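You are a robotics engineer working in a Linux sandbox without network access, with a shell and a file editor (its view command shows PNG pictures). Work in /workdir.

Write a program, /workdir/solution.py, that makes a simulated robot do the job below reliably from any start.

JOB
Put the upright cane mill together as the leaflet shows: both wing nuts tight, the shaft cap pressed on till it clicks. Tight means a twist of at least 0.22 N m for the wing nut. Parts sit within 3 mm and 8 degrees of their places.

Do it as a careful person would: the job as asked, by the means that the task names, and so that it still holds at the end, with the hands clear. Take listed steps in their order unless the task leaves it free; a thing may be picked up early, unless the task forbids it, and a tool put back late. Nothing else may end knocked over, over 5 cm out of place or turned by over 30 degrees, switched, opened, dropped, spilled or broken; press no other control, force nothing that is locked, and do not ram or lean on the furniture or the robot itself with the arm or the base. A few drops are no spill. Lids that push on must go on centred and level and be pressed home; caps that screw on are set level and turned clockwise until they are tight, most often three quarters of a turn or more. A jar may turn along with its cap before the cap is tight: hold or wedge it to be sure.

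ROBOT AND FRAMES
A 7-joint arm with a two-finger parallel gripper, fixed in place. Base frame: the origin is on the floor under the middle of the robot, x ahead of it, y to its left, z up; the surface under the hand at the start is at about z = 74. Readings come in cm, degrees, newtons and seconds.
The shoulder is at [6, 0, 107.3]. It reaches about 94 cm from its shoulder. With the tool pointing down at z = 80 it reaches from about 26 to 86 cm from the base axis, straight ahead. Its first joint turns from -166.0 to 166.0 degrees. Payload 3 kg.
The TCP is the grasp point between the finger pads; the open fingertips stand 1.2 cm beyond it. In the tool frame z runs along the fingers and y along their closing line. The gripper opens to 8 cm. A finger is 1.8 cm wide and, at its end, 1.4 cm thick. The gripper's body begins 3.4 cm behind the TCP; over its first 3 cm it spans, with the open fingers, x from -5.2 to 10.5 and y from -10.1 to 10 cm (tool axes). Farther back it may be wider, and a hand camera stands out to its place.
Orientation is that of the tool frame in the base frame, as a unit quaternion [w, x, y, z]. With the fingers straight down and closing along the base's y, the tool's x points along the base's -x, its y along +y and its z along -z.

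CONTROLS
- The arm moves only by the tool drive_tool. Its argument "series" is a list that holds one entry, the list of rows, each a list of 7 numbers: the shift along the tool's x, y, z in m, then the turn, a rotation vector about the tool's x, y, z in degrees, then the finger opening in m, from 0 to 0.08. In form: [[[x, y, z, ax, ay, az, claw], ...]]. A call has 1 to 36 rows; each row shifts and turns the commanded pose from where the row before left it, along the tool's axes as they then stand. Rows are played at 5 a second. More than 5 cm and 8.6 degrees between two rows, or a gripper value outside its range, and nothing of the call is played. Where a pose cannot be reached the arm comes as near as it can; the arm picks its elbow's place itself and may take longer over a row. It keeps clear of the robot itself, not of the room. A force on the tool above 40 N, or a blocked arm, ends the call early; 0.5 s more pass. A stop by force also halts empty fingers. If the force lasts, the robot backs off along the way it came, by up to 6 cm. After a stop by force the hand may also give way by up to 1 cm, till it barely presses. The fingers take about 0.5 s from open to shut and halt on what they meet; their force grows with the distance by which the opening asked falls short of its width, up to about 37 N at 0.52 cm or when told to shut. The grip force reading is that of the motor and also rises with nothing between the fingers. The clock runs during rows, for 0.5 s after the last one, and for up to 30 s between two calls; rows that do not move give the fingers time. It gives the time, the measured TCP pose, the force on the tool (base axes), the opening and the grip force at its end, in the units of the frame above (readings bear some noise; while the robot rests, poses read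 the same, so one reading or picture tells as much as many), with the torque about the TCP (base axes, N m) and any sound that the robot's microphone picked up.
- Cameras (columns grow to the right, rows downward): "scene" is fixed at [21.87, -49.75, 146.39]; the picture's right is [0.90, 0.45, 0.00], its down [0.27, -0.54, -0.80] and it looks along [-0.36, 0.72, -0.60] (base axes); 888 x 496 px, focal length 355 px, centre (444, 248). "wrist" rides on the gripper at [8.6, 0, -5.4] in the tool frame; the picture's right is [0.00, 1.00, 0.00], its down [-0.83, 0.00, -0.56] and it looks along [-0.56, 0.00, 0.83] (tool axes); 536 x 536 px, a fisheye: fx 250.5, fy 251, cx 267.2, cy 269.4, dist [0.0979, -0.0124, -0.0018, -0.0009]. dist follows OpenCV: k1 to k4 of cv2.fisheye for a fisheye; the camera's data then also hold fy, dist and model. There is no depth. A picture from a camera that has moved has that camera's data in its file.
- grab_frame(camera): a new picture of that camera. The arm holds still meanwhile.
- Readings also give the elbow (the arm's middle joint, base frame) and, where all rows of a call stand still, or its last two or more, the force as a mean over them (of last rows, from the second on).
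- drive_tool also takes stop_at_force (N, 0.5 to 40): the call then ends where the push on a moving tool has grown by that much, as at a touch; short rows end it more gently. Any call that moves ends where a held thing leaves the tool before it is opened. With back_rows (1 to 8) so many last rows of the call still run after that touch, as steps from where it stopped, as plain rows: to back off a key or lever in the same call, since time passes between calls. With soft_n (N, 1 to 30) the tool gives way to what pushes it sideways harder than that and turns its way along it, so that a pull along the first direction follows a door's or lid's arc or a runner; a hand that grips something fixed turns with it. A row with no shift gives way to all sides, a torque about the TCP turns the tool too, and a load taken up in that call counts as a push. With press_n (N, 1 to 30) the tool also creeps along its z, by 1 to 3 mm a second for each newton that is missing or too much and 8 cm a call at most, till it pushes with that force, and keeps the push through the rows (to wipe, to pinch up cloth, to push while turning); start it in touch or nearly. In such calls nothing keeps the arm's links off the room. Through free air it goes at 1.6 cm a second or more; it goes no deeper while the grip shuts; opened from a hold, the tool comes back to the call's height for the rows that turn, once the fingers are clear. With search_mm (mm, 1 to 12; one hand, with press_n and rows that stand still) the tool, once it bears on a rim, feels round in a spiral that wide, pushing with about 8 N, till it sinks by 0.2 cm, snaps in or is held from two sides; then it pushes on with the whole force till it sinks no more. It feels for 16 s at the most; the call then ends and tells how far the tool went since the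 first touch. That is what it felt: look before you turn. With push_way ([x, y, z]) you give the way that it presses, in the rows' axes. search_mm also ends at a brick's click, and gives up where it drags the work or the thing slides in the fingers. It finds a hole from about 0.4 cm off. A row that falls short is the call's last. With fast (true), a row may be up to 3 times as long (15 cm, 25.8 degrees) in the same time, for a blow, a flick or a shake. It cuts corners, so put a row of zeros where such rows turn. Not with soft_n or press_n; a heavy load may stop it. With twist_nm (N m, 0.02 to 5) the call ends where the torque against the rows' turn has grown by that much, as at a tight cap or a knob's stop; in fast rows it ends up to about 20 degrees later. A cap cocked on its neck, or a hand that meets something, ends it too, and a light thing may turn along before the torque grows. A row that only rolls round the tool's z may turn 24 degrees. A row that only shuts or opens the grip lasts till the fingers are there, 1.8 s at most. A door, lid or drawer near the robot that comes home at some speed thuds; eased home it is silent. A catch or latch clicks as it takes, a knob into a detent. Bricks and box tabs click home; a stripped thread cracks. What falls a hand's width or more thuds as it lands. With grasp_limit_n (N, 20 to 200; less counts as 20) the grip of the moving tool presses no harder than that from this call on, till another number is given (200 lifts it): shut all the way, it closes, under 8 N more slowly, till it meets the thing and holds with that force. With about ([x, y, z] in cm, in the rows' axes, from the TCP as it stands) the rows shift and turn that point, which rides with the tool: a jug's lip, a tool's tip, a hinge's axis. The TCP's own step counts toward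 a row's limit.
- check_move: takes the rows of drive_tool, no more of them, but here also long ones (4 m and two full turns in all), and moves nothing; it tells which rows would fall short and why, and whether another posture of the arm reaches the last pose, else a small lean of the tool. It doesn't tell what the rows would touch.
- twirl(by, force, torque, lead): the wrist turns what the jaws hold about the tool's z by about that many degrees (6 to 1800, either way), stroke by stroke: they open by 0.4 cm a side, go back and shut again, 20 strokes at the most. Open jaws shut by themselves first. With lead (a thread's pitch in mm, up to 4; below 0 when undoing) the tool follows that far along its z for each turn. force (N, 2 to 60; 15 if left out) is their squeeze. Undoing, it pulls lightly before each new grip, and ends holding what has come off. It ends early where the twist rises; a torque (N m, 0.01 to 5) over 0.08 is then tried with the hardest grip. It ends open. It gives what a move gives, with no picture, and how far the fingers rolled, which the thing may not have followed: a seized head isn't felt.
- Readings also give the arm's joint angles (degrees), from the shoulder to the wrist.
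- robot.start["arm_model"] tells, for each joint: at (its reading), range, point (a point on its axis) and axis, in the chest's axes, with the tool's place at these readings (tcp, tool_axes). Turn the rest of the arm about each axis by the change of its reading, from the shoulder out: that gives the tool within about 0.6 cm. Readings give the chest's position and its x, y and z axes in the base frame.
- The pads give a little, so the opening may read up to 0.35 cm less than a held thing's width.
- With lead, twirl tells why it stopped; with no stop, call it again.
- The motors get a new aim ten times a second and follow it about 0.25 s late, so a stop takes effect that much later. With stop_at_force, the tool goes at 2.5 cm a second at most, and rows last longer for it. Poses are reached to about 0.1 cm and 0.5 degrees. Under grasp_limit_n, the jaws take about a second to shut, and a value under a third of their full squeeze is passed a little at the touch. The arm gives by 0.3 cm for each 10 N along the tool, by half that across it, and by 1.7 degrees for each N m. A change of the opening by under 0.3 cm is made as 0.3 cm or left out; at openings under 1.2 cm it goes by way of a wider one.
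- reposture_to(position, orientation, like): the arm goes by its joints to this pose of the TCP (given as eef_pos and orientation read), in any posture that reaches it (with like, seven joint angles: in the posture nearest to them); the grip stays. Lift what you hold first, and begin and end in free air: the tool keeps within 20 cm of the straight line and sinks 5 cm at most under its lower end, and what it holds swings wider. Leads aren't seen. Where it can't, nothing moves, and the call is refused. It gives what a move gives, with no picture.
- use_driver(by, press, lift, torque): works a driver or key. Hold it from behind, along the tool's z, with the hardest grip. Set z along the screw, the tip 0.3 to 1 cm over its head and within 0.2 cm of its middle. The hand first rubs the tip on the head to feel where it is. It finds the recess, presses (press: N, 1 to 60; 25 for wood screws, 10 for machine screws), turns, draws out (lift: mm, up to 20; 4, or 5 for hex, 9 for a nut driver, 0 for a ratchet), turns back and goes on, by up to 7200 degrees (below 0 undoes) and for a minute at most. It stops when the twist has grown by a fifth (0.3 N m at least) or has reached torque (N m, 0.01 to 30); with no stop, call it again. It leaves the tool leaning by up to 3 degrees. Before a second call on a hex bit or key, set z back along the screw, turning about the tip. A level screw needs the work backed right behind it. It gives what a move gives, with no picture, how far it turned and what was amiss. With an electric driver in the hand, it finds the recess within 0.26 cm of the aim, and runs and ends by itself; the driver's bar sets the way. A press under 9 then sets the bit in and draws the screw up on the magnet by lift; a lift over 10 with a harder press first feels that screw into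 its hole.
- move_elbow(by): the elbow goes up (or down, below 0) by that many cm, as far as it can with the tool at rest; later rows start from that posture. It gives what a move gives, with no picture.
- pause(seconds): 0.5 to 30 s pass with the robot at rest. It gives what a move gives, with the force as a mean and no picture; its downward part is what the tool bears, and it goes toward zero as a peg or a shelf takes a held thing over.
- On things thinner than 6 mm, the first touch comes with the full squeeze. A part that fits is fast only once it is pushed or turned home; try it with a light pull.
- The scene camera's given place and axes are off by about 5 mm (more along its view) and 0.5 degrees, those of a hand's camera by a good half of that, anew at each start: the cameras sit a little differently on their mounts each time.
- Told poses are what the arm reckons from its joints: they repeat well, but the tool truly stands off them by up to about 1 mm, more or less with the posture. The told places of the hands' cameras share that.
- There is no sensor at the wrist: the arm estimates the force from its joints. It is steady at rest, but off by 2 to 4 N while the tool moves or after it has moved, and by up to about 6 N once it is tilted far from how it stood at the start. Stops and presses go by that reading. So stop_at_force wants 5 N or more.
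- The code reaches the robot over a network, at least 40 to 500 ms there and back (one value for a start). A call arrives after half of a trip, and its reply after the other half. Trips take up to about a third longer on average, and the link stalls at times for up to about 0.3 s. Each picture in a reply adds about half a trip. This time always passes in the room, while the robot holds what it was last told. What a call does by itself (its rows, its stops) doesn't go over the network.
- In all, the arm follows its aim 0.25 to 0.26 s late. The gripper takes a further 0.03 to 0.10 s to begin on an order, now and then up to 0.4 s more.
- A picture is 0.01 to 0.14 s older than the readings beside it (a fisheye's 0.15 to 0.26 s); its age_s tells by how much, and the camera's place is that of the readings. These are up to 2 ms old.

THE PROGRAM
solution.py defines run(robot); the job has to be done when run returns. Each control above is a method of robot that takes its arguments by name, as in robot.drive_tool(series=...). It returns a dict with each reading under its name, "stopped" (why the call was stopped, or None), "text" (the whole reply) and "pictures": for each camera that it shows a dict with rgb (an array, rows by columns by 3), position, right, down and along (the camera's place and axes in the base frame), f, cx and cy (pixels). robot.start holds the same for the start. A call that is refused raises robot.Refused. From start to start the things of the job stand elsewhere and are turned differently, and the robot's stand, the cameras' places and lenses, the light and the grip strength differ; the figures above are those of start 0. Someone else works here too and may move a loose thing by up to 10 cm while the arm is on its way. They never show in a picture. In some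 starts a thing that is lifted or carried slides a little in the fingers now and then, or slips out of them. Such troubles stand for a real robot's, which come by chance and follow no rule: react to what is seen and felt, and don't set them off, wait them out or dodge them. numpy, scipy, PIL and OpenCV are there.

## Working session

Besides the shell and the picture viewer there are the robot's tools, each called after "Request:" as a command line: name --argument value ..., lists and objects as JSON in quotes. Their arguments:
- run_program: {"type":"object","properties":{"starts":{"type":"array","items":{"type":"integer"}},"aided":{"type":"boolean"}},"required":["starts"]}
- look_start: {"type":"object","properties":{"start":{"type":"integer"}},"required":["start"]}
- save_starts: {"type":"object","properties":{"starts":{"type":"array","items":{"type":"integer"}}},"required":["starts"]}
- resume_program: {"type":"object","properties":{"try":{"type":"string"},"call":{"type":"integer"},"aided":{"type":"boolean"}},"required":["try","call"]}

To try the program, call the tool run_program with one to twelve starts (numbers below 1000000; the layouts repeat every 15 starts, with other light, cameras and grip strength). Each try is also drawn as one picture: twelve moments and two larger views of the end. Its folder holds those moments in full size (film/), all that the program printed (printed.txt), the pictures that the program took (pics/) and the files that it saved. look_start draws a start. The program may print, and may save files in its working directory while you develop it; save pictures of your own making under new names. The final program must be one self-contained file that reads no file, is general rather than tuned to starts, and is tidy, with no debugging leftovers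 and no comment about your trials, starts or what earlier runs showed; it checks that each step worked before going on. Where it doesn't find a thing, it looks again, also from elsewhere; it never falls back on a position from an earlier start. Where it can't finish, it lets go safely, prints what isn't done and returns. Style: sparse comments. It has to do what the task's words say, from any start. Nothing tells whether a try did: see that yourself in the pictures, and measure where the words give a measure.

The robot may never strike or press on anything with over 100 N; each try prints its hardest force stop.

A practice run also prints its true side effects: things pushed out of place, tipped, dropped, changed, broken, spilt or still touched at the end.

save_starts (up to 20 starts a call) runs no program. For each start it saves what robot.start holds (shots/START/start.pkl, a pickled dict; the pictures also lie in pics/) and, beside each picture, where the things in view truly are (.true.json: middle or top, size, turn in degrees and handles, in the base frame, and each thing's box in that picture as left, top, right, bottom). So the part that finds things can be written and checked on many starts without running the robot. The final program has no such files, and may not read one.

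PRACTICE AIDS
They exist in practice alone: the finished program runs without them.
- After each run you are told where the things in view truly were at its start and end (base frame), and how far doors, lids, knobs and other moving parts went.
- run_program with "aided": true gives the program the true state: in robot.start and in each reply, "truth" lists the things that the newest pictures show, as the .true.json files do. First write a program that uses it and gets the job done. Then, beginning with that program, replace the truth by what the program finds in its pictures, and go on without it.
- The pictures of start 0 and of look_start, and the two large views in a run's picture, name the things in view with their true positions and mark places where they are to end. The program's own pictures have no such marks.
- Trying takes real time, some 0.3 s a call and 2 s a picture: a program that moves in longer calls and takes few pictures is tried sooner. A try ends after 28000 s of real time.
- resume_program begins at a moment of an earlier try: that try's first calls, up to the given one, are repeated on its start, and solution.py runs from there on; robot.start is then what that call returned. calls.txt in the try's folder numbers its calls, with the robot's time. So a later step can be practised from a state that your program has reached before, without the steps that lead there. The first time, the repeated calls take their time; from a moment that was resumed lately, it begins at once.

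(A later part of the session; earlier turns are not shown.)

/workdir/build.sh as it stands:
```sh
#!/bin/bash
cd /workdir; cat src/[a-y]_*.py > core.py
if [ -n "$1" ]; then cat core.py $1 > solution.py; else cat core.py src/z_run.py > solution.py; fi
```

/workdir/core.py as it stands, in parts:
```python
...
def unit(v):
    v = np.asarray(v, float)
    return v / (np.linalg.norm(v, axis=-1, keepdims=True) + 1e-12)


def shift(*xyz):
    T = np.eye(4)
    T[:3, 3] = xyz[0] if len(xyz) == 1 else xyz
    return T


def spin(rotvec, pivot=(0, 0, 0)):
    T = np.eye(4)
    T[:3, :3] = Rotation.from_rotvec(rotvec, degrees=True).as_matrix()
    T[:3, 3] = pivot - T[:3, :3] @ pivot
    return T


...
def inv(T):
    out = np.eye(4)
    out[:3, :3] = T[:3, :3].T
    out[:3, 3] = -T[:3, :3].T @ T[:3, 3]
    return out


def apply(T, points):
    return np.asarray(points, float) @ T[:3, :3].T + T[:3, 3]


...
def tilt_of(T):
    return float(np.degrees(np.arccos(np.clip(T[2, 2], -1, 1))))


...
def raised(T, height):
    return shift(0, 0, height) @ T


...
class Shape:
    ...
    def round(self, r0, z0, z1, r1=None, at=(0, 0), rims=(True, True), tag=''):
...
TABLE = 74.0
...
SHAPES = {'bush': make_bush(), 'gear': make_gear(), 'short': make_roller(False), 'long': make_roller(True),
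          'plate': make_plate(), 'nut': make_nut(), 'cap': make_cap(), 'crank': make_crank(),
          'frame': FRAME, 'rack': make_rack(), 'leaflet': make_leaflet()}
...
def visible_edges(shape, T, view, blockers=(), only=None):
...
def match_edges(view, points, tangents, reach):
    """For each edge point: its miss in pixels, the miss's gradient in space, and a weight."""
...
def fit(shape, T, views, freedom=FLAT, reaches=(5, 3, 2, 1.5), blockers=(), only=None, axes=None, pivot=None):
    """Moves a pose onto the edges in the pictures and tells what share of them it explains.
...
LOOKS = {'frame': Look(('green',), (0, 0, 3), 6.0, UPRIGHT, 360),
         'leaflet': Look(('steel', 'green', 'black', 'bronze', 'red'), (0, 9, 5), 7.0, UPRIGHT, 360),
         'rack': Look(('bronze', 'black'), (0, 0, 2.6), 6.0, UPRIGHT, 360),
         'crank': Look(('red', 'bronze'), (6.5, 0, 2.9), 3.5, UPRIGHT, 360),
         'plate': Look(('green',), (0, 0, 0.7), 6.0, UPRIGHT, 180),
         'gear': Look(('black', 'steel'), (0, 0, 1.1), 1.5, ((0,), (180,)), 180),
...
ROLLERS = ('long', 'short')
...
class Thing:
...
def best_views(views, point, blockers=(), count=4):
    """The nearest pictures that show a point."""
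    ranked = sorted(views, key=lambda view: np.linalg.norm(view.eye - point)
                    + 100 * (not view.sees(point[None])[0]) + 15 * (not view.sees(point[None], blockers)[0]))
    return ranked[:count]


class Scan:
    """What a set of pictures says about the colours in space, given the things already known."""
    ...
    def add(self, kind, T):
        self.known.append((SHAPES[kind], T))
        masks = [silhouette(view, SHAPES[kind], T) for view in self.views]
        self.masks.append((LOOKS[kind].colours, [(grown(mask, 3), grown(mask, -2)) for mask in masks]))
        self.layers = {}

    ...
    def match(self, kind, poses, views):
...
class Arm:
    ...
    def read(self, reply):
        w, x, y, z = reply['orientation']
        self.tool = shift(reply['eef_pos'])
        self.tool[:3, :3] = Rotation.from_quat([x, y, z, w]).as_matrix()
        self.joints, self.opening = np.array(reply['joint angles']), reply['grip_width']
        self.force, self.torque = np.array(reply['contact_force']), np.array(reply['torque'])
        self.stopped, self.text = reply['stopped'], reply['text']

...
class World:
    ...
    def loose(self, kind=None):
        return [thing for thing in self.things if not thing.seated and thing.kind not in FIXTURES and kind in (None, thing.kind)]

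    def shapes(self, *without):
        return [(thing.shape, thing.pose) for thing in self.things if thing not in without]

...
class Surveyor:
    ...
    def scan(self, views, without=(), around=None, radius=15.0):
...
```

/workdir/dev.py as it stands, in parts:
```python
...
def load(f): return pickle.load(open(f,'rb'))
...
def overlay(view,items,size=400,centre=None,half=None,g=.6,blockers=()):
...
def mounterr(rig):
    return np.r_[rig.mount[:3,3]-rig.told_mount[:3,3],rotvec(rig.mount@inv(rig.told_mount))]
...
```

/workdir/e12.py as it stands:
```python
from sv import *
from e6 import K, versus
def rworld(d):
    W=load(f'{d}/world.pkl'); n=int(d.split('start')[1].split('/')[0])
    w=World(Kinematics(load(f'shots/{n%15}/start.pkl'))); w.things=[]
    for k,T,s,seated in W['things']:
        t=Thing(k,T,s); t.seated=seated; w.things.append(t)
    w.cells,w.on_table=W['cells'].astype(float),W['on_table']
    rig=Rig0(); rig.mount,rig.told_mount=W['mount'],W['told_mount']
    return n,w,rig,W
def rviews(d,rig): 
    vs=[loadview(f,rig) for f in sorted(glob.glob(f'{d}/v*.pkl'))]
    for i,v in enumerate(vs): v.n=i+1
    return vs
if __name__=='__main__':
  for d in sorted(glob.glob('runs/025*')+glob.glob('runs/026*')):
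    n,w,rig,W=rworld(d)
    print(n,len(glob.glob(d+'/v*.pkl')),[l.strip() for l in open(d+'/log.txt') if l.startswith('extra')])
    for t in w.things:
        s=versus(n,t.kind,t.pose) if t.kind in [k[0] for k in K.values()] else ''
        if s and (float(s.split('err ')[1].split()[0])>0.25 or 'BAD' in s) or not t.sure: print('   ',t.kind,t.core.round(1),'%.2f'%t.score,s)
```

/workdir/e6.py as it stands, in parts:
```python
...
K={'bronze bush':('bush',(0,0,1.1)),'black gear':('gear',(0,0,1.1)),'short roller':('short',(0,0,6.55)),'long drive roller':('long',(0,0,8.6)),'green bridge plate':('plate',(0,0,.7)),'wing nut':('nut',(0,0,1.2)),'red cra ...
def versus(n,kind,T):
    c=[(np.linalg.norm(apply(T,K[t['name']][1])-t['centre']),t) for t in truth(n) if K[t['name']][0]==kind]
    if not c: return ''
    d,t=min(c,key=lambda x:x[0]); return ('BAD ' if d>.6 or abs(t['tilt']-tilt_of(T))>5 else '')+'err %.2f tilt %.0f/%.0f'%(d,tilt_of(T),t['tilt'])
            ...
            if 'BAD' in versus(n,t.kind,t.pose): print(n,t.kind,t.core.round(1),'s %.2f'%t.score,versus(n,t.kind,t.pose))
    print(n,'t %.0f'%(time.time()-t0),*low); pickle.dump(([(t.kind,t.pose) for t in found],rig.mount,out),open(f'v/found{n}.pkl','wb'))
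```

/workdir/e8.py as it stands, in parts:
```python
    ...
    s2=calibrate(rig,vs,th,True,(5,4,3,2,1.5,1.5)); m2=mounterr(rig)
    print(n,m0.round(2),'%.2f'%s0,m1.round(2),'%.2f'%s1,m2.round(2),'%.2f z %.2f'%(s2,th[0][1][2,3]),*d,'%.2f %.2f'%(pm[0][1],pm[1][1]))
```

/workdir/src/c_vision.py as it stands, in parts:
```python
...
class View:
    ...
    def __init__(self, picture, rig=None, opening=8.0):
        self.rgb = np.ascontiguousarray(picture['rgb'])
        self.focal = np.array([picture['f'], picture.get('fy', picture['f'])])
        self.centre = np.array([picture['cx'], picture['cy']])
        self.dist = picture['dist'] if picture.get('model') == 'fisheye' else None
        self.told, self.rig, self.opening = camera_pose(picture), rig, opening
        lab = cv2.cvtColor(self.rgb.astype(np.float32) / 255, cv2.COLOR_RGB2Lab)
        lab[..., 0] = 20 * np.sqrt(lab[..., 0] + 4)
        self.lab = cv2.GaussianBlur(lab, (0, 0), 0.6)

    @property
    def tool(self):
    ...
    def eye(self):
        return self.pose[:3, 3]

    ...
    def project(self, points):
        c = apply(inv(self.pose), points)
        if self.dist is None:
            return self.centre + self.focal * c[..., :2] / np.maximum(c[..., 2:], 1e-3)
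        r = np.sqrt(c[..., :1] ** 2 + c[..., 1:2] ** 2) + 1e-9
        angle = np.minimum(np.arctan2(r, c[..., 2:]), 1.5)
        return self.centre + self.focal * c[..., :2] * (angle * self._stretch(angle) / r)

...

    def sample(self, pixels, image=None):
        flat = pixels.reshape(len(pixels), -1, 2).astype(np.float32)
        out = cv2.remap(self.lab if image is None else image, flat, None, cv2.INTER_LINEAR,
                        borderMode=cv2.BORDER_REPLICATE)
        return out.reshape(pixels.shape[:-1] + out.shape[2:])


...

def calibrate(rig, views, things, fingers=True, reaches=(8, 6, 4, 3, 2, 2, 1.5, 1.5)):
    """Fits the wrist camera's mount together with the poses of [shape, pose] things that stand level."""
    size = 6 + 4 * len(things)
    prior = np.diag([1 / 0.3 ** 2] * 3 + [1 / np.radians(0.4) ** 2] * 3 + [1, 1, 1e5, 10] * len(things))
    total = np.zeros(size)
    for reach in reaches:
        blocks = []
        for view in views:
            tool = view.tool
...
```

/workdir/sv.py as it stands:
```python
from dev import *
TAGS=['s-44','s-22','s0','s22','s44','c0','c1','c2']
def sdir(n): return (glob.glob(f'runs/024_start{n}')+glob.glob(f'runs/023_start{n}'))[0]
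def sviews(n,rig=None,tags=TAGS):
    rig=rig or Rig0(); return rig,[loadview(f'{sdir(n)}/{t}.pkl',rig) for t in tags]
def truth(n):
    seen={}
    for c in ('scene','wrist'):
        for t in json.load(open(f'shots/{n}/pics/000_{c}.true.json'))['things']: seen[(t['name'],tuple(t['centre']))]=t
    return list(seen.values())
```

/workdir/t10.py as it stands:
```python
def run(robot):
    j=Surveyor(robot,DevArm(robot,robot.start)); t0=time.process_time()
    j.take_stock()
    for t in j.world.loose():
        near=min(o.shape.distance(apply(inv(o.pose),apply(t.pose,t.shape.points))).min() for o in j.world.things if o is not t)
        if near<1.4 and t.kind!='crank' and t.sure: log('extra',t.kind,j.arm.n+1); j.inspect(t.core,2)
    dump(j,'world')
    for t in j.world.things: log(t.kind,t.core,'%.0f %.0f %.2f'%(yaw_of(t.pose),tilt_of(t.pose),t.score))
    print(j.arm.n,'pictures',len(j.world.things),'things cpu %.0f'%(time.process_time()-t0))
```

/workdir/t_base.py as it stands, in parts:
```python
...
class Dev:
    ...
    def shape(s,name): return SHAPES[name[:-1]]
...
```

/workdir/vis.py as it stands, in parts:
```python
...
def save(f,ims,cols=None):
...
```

```bash
cd /workdir && cat runs/026_start2/log.txt; python3 -c "
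from sv import *
for t in truth(2):
    if 'roller' in t['name']: print(t)
"; rm -f v/a.png; python3 - <<'EOF'
from e12 import *
d='runs/026_start2'; n,w,rig,W=rworld(d); vs=rviews(d,rig)
ims=[]
for t in w.things:
    if t.kind in ROLLERS:
        for v in best_views(vs,t.core)[:4]:
            im=overlay(v,[(t.shape,t.pose)],300,centre=t.core,half=70); cv2.putText(im,f'{t.kind} v{v.n}',(4,16),0,.5,(255,255,0),1); ims.append(im)
save('v/a.png',ims,4)
EOF
```

```text
extra bush 11
frame [ 60.84 -33.84  77.  ] -135 0 0.94
leaflet [ 77.05 -58.46  79.  ] -140 0 1.44
rack [78.45 -7.25 76.6 ] -136 0 1.58
crank [75.33 -1.9  79.5 ] -136 0 1.57
plate [ 40.32 -27.17  74.7 ] 50 0 1.53
gear [ 40.59 -42.28  75.1 ] -90 0 1.53
gear [ 69.1  -40.54  75.1 ] -110 0 1.40
gear [ 35.78 -61.78  75.1 ] -159 0 1.25
bush [ 34.76 -49.03  75.34] 3 0 1.70
bush [ 23.32 -52.39  75.34] 12 0 1.68
bush [ 55.04 -24.28  75.34] 101 0 1.67
bush [ 52.24 -52.22  75.34] 53 0 1.67
bush [ 15.18 -55.7   75.34] -132 0 1.64
bush [ 39.01 -74.36  75.34] 27 0 1.63
cap [ 28.42 -39.    74.97] -6 0 1.25
nut [ 53.71 -59.08  74.7 ] -137 117 1.67
nut [ 50.67 -70.19  74.7 ] -137 117 1.59
short [ 86.24 -26.83  78.9 ] 57 0 1.39
long [63.77 -0.44 78.9 ] -127 0 1.36
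short [ 79.11 -29.29  76.52] 16 89 1.20
{'name': 'short roller', 'centre': [86.2, -26.9, 80.5], 'size': [4.9, 4.9, 13.1], 'yaw': 59.0, 'tilt': 0, 'foot_top_z': [74.0, 87.1], 'box': [280, 377, 299, 417]}
{'name': 'long drive roller', 'centre': [80.0, -32.8, 76.4], 'size': [4.9, 4.9, 17.2], 'yaw': 16.0, 'tilt': 90, 'foot_top_z': [73.6, 79.2], 'box': [242, 361, 296, 380]}
{'name': 'short roller', 'centre': [63.8, -0.5, 80.5], 'size': [4.9, 4.9, 13.1], 'yaw': -127.0, 'tilt': 0, 'foot_top_z': [74.0, 87.1], 'box': [385, 321, 418, 369]}
```

View /workdir/v/a.png

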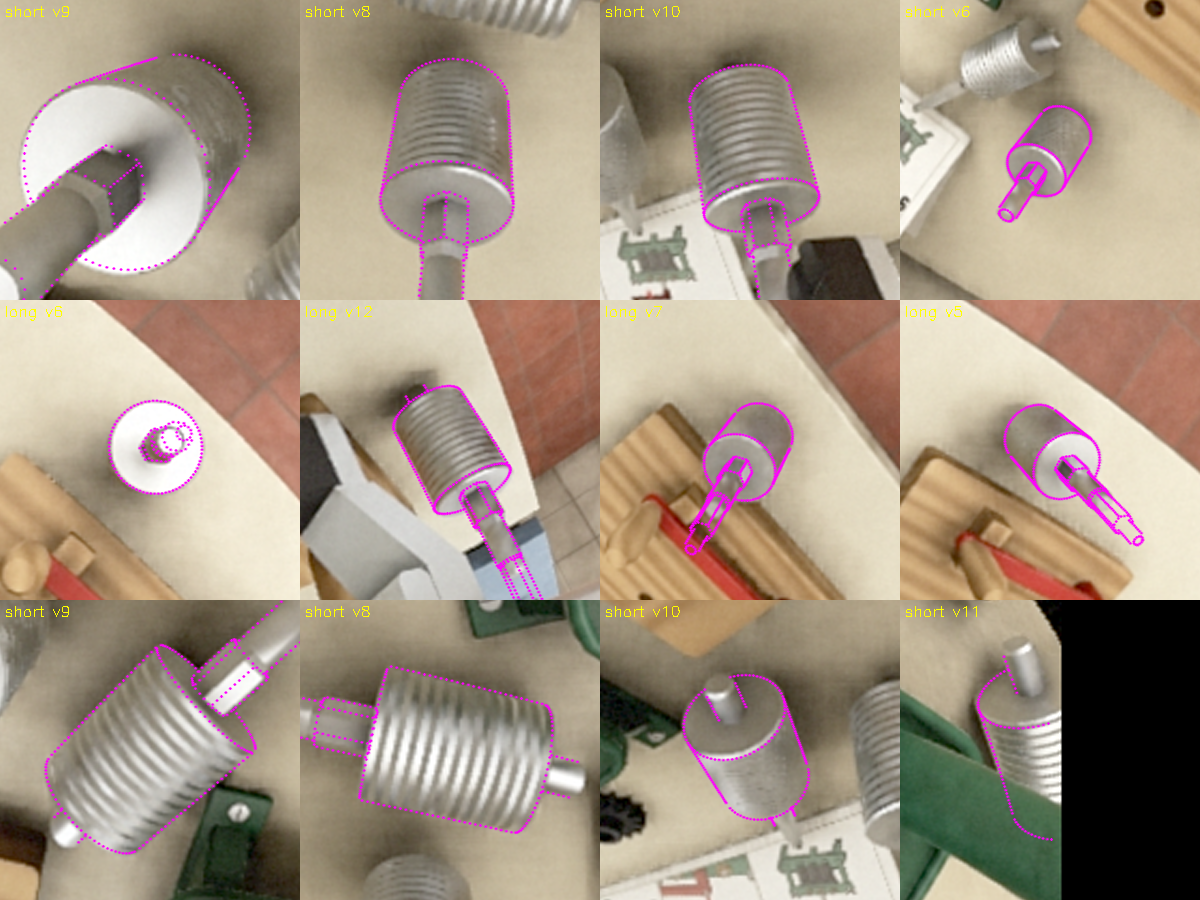

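```bash
cd /workdir && grep -h -o "| .*" runs/0[0-2]*/printed.txt | sed 's/[0-9.]\+/N/g' | sort | uniq -c | sort -rn | head -12 | cut -c1-260; grep -h "heard" runs/02*/printed.txt | head -3 | cut -c1-300; cat t_nut.py | head -60; tail -5 runs/022_start0/calls.txt | cut -c1-200
```

```text
    114 | 
      3 | stopped in row N: the force on the tool changed by as much as was asked; the commanded pose now lies on the row's line, as far along as the tool got
20.43 [-1.2  0.7  6.6] 2.24 ['heard: snap']
def nutgrasp(N,pitch=38):
    back=unit(N[:3,2]*[1,1,0]); at=apply(N,[0,0,1.78])
    G=hold([*at[:2],0],-pitch,heading(back))
    low=min(apply(T,FINGER_SOLIDS.corners)[:,2].min() for T in finger_poses(G,5))
    corner=apply(G,[-0.92,0,1.22])
    return shift(at[0]-corner[0],at[1]-corner[1],74.1-low)@G
391 591.9 s drive_tool
392 592.0 s grab_frame
393 593.9 s drive_tool
394 595.1 s drive_tool
395 595.2 s grab_frame
```

```bash
cd /workdir && cat > e13.py <<'EOF'
from e12 import *
import sys
def edge_share(shape,T,views,blockers,only,reach=2):
    tot=n=0
    for v in views:
        P,Tn,_=visible_edges(shape,T,v,blockers,only)
        if len(P):
            m,g,w=match_edges(v,P,Tn,reach); k=min(1.5,25/np.linalg.norm(v.eye-P.mean(0)))
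            tot+=k*(w*np.exp(-m**2)).sum(); n+=k*len(P)
    return tot/(n+1e-9),n
def test(n,things,vs):
    out=[]
    for t in things:
        if t.kind not in ROLLERS: continue
        bl=[(o.shape,o.pose) for o in things if o is not t]
        views=best_views(vs,apply(t.pose,(0,0,14.5)),bl,5)
        a,_=edge_share(SHAPES['long'],t.pose,views,bl,('tip wall','tipend','drive side'))
        b,_=edge_share(SHAPES['short'],t.pose,views,bl,('tipend',))
        c,_=edge_share(SHAPES['short'],t.pose,views,bl,('journal wall',))
        tr=[u for u in truth(n) if 'long' in u['name']]
        isl=bool(tr) and np.linalg.norm(apply(t.pose,(0,0,8.6))-tr[0]['centre'])<3
        out.append('%s%s t%.0f L%.2f S%.2f J%.2f |'%(t.kind[0],'*' if isl else ('?' if not tr else ' '),tilt_of(t.pose),a,b,c))
    print(n,*out)
for n in range(15):
    found,mount,out=load(f'v/found{n}.pkl'); rig,vs=sviews(n); rig.mount=mount
    test(n,[Thing(k,T) for k,T in found],vs)
for d in sorted(glob.glob('runs/025*')+glob.glob('runs/026*')):
    n,w,rig,W=rworld(d); test(n,w.things,rviews(d,rig))
EOF
python3 e13.py
```

```text
0 s  t0 L0.11 S0.45 J0.73 | l* t0 L0.49 S0.28 J0.74 | s  t0 L0.17 S0.60 J0.65 |
1 s  t0 L0.18 S0.43 J0.64 | s  t0 L0.14 S0.75 J0.89 | l* t90 L0.45 S0.10 J0.45 |
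2 s  t0 L0.10 S0.51 J0.75 | s  t0 L0.15 S0.74 J0.66 | l* t90 L0.47 S0.14 J0.38 |
3 s  t0 L0.13 S0.32 J0.34 | s  t0 L0.12 S0.49 J0.50 | l* t0 L0.07 S0.04 J0.11 |
4 s  t0 L0.13 S0.51 J0.77 | s  t0 L0.17 S0.60 J0.81 | l* t0 L0.52 S0.25 J0.44 |
5 s  t0 L0.14 S0.55 J0.72 | s  t0 L0.19 S0.53 J0.63 | l* t0 L0.55 S0.23 J0.58 |
6 s  t0 L0.14 S0.48 J0.71 | s  t0 L0.12 S0.46 J0.63 | l* t0 L0.33 S0.18 J0.42 |
7 l* t0 L0.51 S0.25 J0.78 | s  t0 L0.21 S0.69 J0.79 | s  t90 L0.08 S0.28 J0.55 |
8 s  t0 L0.14 S0.43 J0.54 | s  t0 L0.14 S0.53 J0.55 | l* t0 L0.45 S0.22 J0.49 |
9 l* t0 L0.58 S0.31 J0.67 | s  t0 L0.22 S0.43 J0.52 | s  t0 L0.13 S0.47 J0.65 |
10 s  t0 L0.09 S0.37 J0.43 | l* t0 L0.49 S0.23 J0.69 | s  t90 L0.06 S0.31 J0.45 |
11 s  t0 L0.18 S0.66 J0.79 | s  t0 L0.16 S0.47 J0.66 | l* t0 L0.64 S0.21 J0.69 |
12 s  t0 L0.15 S0.55 J0.68 | s  t0 L0.16 S0.73 J0.62 | l* t0 L0.57 S0.36 J0.78 |
13 s  t0 L0.17 S0.58 J0.79 | s  t0 L0.14 S0.58 J0.77 | l  t26 L0.27 S0.22 J0.25 |
14 s  t0 L0.19 S0.60 J0.69 | s  t0 L0.14 S0.36 J0.62 | l* t16 L0.24 S0.22 J0.34 |
13 s  t0 L0.13 S0.54 J0.77 | s  t0 L0.14 S0.54 J0.72 | l* t62 L0.34 S0.14 J0.38 |
3 s  t0 L0.12 S0.36 J0.42 | s  t0 L0.08 S0.27 J0.40 | l* t18 L0.15 S0.09 J0.08 |
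10 s  t0 L0.08 S0.36 J0.48 | l* t0 L0.35 S0.11 J0.33 | s  t90 L0.04 S0.13 J0.18 |
14 s  t0 L0.11 S0.16 J0.34 | l* t14 L0.17 S0.13 J0.14 | s  t0 L0.13 S0.15 J0.23 |
2 s  t0 L0.12 S0.27 J0.65 | l  t0 L0.17 S0.66 J0.64 | s* t89 L0.30 S0.07 J0.39 |
7 l* t0 L0.47 S0.15 J0.54 | s  t90 L0.03 S0.24 J0.36 | s  t0 L0.11 S0.33 J0.52 |
8 s  t0 L0.15 S0.29 J0.36 | s  t0 L0.21 S0.40 J0.50 | l* t0 L0.50 S0.13 J0.56 |
```

```bash
cd /workdir && rm -f v/a.png; python3 - <<'EOF'
from e12 import *
ims=[]
for d in ('runs/025_start3','runs/026_start14','runs/025_start13'):
  n,w,rig,W=rworld(d); vs=rviews(d,rig)
  for t in w.things:
    if t.kind=='long':
        c=apply(t.pose,(0,0,8))
        for v in best_views(vs,c)[:4]:
            im=overlay(v,[(t.shape,t.pose)],320,centre=c,half=min(200,2600/np.linalg.norm(v.eye-c))); cv2.putText(im,f'{n} v{v.n}',(4,16),0,.5,(255,255,0),1); ims.append(im)
save('v/a.png',ims,4)
EOF
```

```text
(no output)
```

View /workdir/v/a.png

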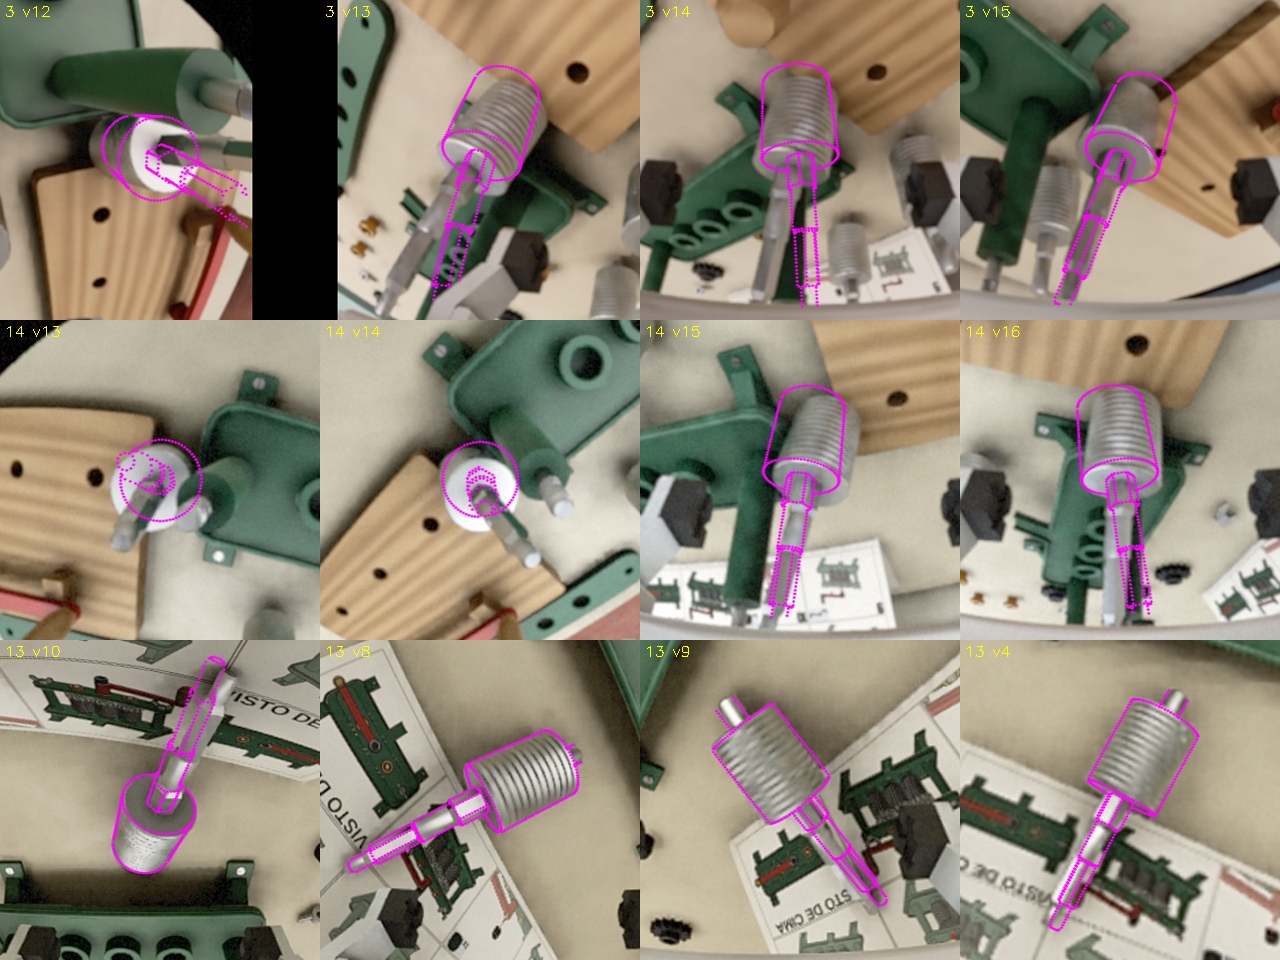

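```bash
cd /workdir && cat > e14.py <<'EOF'
from e12 import *
import time
def polish(thing,views,blockers,scan,rounds=3,count=6):
    random=np.random.default_rng(1); core=np.array(LOOKS[thing.kind].core)
    def score(T):
        T,sh=fit(thing.shape,T,views,(1.5,1.5,0.4,0.8,0.8,0.3),(14,10,7,5,3,2),blockers,pivot=core)
        return sh+0.5*scan.match(thing.kind,T[None],views)[0],sh,T
    best=score(thing.pose)
    for r in range(rounds):
        for k in range(count):
            T=shift(*random.normal(0,0.7,2),0)@spin(np.r_[random.normal(0,7,2),0],apply(best[2],core))@best[2]
            T=raised(T,TABLE-apply(T,thing.shape.points)[:,2].min())
            s=score(T)
            if s[0]>best[0]: best=s
        print('   ',r,'%.2f %.2f'%best[:2],versus(n,thing.kind,best[2]),'%.1f'%(time.time()-t0))
    return best[2]
ims=[]
for d in ('runs/025_start3','runs/026_start14','runs/025_start13'):
  n,w,rig,W=rworld(d); vs=rviews(d,rig); t0=time.time()
  for t in w.things:
    if t.kind=='long':
        c=apply(t.pose,(0,0,8)); bl=w.shapes(t); views=best_views(vs,c,bl,5)
        sc=Scan(views,W['tone'],w.cells,w.on_table)
        for o in w.things:
            if o is not t: sc.add(o.kind,o.pose)
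        T=polish(t,views,bl,sc)
        for v in views[:4]:
            im=overlay(v,[(t.shape,T)],300,centre=c,half=min(200,2600/np.linalg.norm(v.eye-c))); cv2.putText(im,f'{n} v{v.n}',(4,16),0,.5,(255,255,0),1); ims.append(im)
save('v/a.png',ims,4)
EOF
rm -f v/a.png; python3 e14.py
```

```text
    0 0.54 0.14 BAD err 1.82 tilt 25/14 1.8
    1 0.55 0.14 BAD err 1.44 tilt 19/14 3.0
    2 0.58 0.22 err 0.29 tilt 13/14 4.3
    0 0.66 0.23 err 0.57 tilt 16/13 1.7
    1 0.71 0.28 err 0.48 tilt 14/13 2.9
    2 0.71 0.28 err 0.48 tilt 14/13 4.1
    0 0.97 0.53 err 0.07 tilt 58/59 1.7
    1 0.97 0.53 err 0.07 tilt 58/59 3.0
    2 0.97 0.53 err 0.07 tilt 58/59 4.3
```

View /workdir/v/a.png

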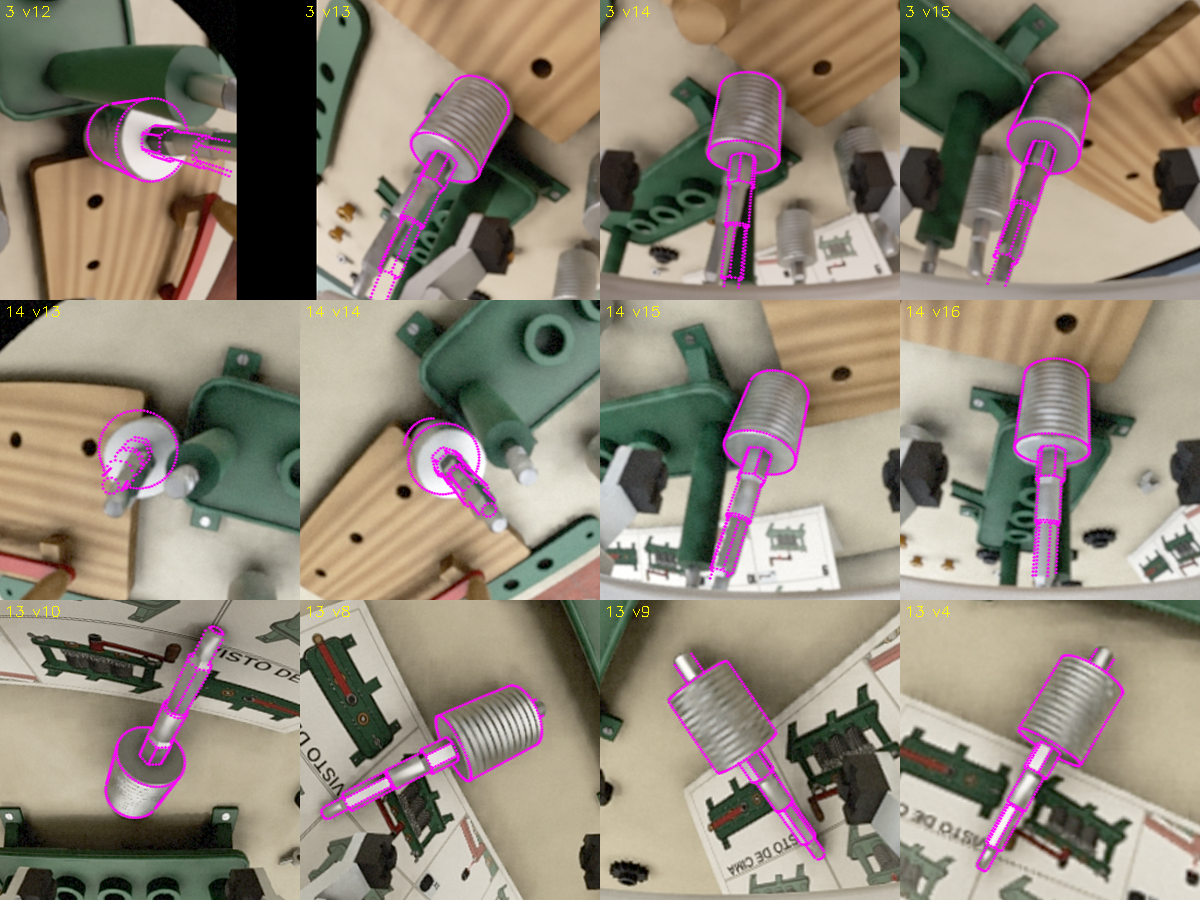

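```bash
cd /workdir && python3 - <<'EOF'
s=open('src/c_vision.py').read()
s=s.replace('''        self.lab = cv2.GaussianBlur(lab, (0, 0), 0.6)
''','''        self.lab = cv2.GaussianBlur(lab, (0, 0), 0.6)
        self.grains = {}
''')
s=s.replace('''    def sample(self, pixels, image=None):''','''    def grain(self, blur):
        """The way that the colour changes, as a vector at twice its angle; its length is under 1."""
        if blur not in self.grains:
            dy, dx = np.gradient(self.lab, axis=(0, 1))
            parts = np.dstack([(dx * dx - dy * dy).sum(2), 2 * (dx * dy).sum(2), (dx * dx + dy * dy).sum(2)])
            self.grains[blur] = cv2.GaussianBlur(parts[..., :2] / (parts[..., 2:] + 6), (0, 0), blur)
        return self.grains[blur]

    def sample(self, pixels, image=None):''')
s=s.replace('''def calibrate(''','''def align(shape, T, views, spread, blockers=(), axes=None, pivot=(0, 0, 0), only=None):
    """Searches round a pose for the one whose edges run most like those in the pictures.

    spread holds the shifts (cm) and turns (degrees) to try along the given axes.
    """
    axes, random, count = np.eye(3) if axes is None else axes[:3, :3], np.random.default_rng(0), 300
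    centre, tries, score = apply(T, pivot), np.zeros((count, 6)), np.zeros(count)
    poses = np.tile(T, (count, 1, 1))
    for blur, shrink in ((4, 1), (4, 0.6), (3, 0.4), (2, 0.3), (2, 0.2), (1, 0.12), (1, 0.06)):
        best, order = poses[score.argmax()], np.argsort(-score)
        tries = np.repeat(tries[order[:count // 15]], 15, 0)
        tries += random.normal(0, shrink, (count, 6)) * spread * (np.arange(count) % 15 > 0)[:, None]
        poses = np.tile(np.eye(4), (count, 1, 1))
        poses[:, :3, :3] = Rotation.from_rotvec(tries[:, 3:] @ axes.T, degrees=True).as_matrix()
        poses[:, :3, 3] = centre + tries[:, :3] @ axes.T - poses[:, :3, :3] @ centre
        poses, score, total = poses @ T, np.zeros(count), 1e-9
        for view in views:
            points, tangents, _ = visible_edges(shape, best, view, blockers, only)
            if len(points):
                stride = len(points) // 150 + 1
                ends = apply(inv(best), np.vstack([points[::stride], (points + 0.02 * tangents)[::stride]]))
                a, b = np.split(view.project(np.einsum('nij,pj->npi', poses[:, :3, :3], ends) + poses[:, None, :3, 3]), 2, 1)
                x, y = np.moveaxis(unit(b - a), -1, 0)
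                grain = view.sample(a, view.grain(blur))
                score += stride * (grain[..., 0] * (y * y - x * x) - 2 * grain[..., 1] * x * y).sum(1)
                total += len(points)
        score = score / total - 0.004 * ((tries / np.maximum(spread, 1e-9)) ** 2).sum(1)
    return poses[score.argmax()], float(score.max())


def calibrate(''')
open('src/c_vision.py','w').write(s)
EOF
./build.sh t10.py; cat > e14.py <<'EOF'
from e12 import *
import time
ims=[]
for d in ('runs/025_start3','runs/026_start14','runs/025_start13'):
  n,w,rig,W=rworld(d); vs=rviews(d,rig); t0=time.time()
  for t in w.things:
    if t.kind=='long':
        c=apply(t.pose,(0,0,8)); bl=w.shapes(t); views=best_views(vs,c,bl,7)
        T=t.pose
        for r in range(3):
            T,s=align(t.shape,T,views,np.array([.8,.8,.2,8,8,0]),bl,pivot=(0,0,6))
            T2,sh=fit(t.shape,T,views,(1,1,.3,.5,.5,.3),(4,3,2,1.5),bl,pivot=np.array((0,0,6.)))
            print(n,r,'%.2f'%s,versus(n,'long',T),'%.2f'%sh,versus(n,'long',T2),'%.1f'%(time.time()-t0))
        for v in views[:4]:
            im=overlay(v,[(t.shape,T2)],300,centre=c,half=min(200,2600/np.linalg.norm(v.eye-c))); cv2.putText(im,f'{n} v{v.n}',(4,16),0,.5,(255,255,0),1); ims.append(im)
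save('v/a.png',ims[:8],4)
EOF
rm -f v/a.png; python3 e14.py
```

```text
3 0 0.39 err 0.09 tilt 14/14 0.35 err 0.05 tilt 14/14 1.7
3 1 0.43 err 0.04 tilt 14/14 0.35 err 0.06 tilt 14/14 2.8
3 2 0.44 err 0.06 tilt 14/14 0.35 err 0.06 tilt 14/14 3.9
14 0 0.29 err 0.38 tilt 13/13 0.28 err 0.41 tilt 13/13 1.7
14 1 0.34 err 0.39 tilt 13/13 0.27 err 0.42 tilt 13/13 2.8
14 2 0.34 err 0.44 tilt 14/13 0.29 err 0.50 tilt 14/13 3.9
13 0 0.38 err 0.08 tilt 58/59 0.52 err 0.07 tilt 58/59 1.7
13 1 0.39 err 0.12 tilt 59/59 0.52 err 0.07 tilt 58/59 2.8
13 2 0.38 err 0.11 tilt 59/59 0.52 err 0.07 tilt 58/59 3.9
```

```bash
cd /workdir && cat > e15.py <<'EOF'
from e12 import *
import time,sys
def errs(n,w):
    out=[]
    for t in w.things:
        if t.kind in('bush','gear','short','plate'):
            c=[apply(t.pose,K[u['name']][1])-u['centre'] for u in truth(n) if K[u['name']][0]==t.kind]
            if c:
                c=min(c,key=np.linalg.norm)
                if np.linalg.norm(c)<2: out.append(c)
    out=np.array(out); return 'mean %s rms %.2f'%(out.mean(0).round(2),np.sqrt((out[:,:2]**2).sum(1).mean()))
for d in sorted(glob.glob('runs/025*')+glob.glob('runs/026*')):
    n,w,rig,W=rworld(d); vs=rviews(d,rig); t0=time.time()
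    print(n,mounterr(rig).round(2),errs(n,w))
    sel=[t for t in w.things if t.kind in ('frame','bush','plate','short') and tilt_of(t.pose)<3]
    th=[[t.shape,t.pose] for t in sel]
    sh=calibrate(rig,vs,th,True,(4,3,2,1.5))
    for t,x in zip(sel,th): t.pose=x[1]
    for t in w.loose('gear'): t.pose=fit(t.shape,t.pose,best_views(vs,t.core))[0]
    print('  ',mounterr(rig).round(2),errs(n,w),'%.2f %.0fs'%(sh,time.time()-t0))
EOF
python3 e15.py
```

```text
13 [ 0.3   0.27 -0.77  0.12  0.04  0.01] mean [-0.09 -0.06 -0.04] rms 0.14
   [ 0.31  0.24 -0.76 -0.   -0.06 -0.09] mean [-0.03  0.02 -0.04] rms 0.07 0.68 1s
3 [ 0.31  0.18 -0.19  0.2   0.29  0.04] mean [-0.08 -0.1  -0.04] rms 0.16
   [ 0.33  0.16 -0.14  0.14  0.04 -0.04] mean [ 0.03 -0.   -0.04] rms 0.05 0.50 3s
10 [-0.12 -0.3  -0.45  0.2   0.17  0.09] mean [-0.15 -0.18 -0.03] rms 0.24
   [-0.09 -0.33 -0.39  0.09 -0.16 -0.02] mean [-0.03 -0.02 -0.03] rms 0.08 0.53 2s
14 [-0.54  0.12 -0.08 -0.13  0.59 -0.01] mean [ 0.03  0.14 -0.04] rms 0.25
   [-0.4   0.05  0.01 -0.08  0.63  0.16] mean [-0.02 -0.   -0.04] rms 0.12 0.38 2s
2 [-0.15  0.01  0.56 -0.07 -0.26 -0.21] mean [ 0.04  0.02 -0.04] rms 0.08
   [-0.17  0.    0.54 -0.09 -0.09 -0.22] mean [ 0.02  0.08 -0.04] rms 0.10 0.65 1s
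7 [ 0.17  0.1  -0.35  0.24  0.2   0.37] mean [-0.11 -0.1  -0.03] rms 0.18
   [ 0.19  0.07 -0.31  0.16 -0.03  0.27] mean [ 0.03 -0.07 -0.03] rms 0.10 0.64 2s
8 [-0.35 -0.3   0.32 -0.09 -0.08  0.04] mean [ 0.04 -0.05 -0.04] rms 0.10
   [-0.35 -0.3   0.33 -0.08 -0.04  0.05] mean [ 0.   -0.05 -0.04] rms 0.09 0.61 1s
```

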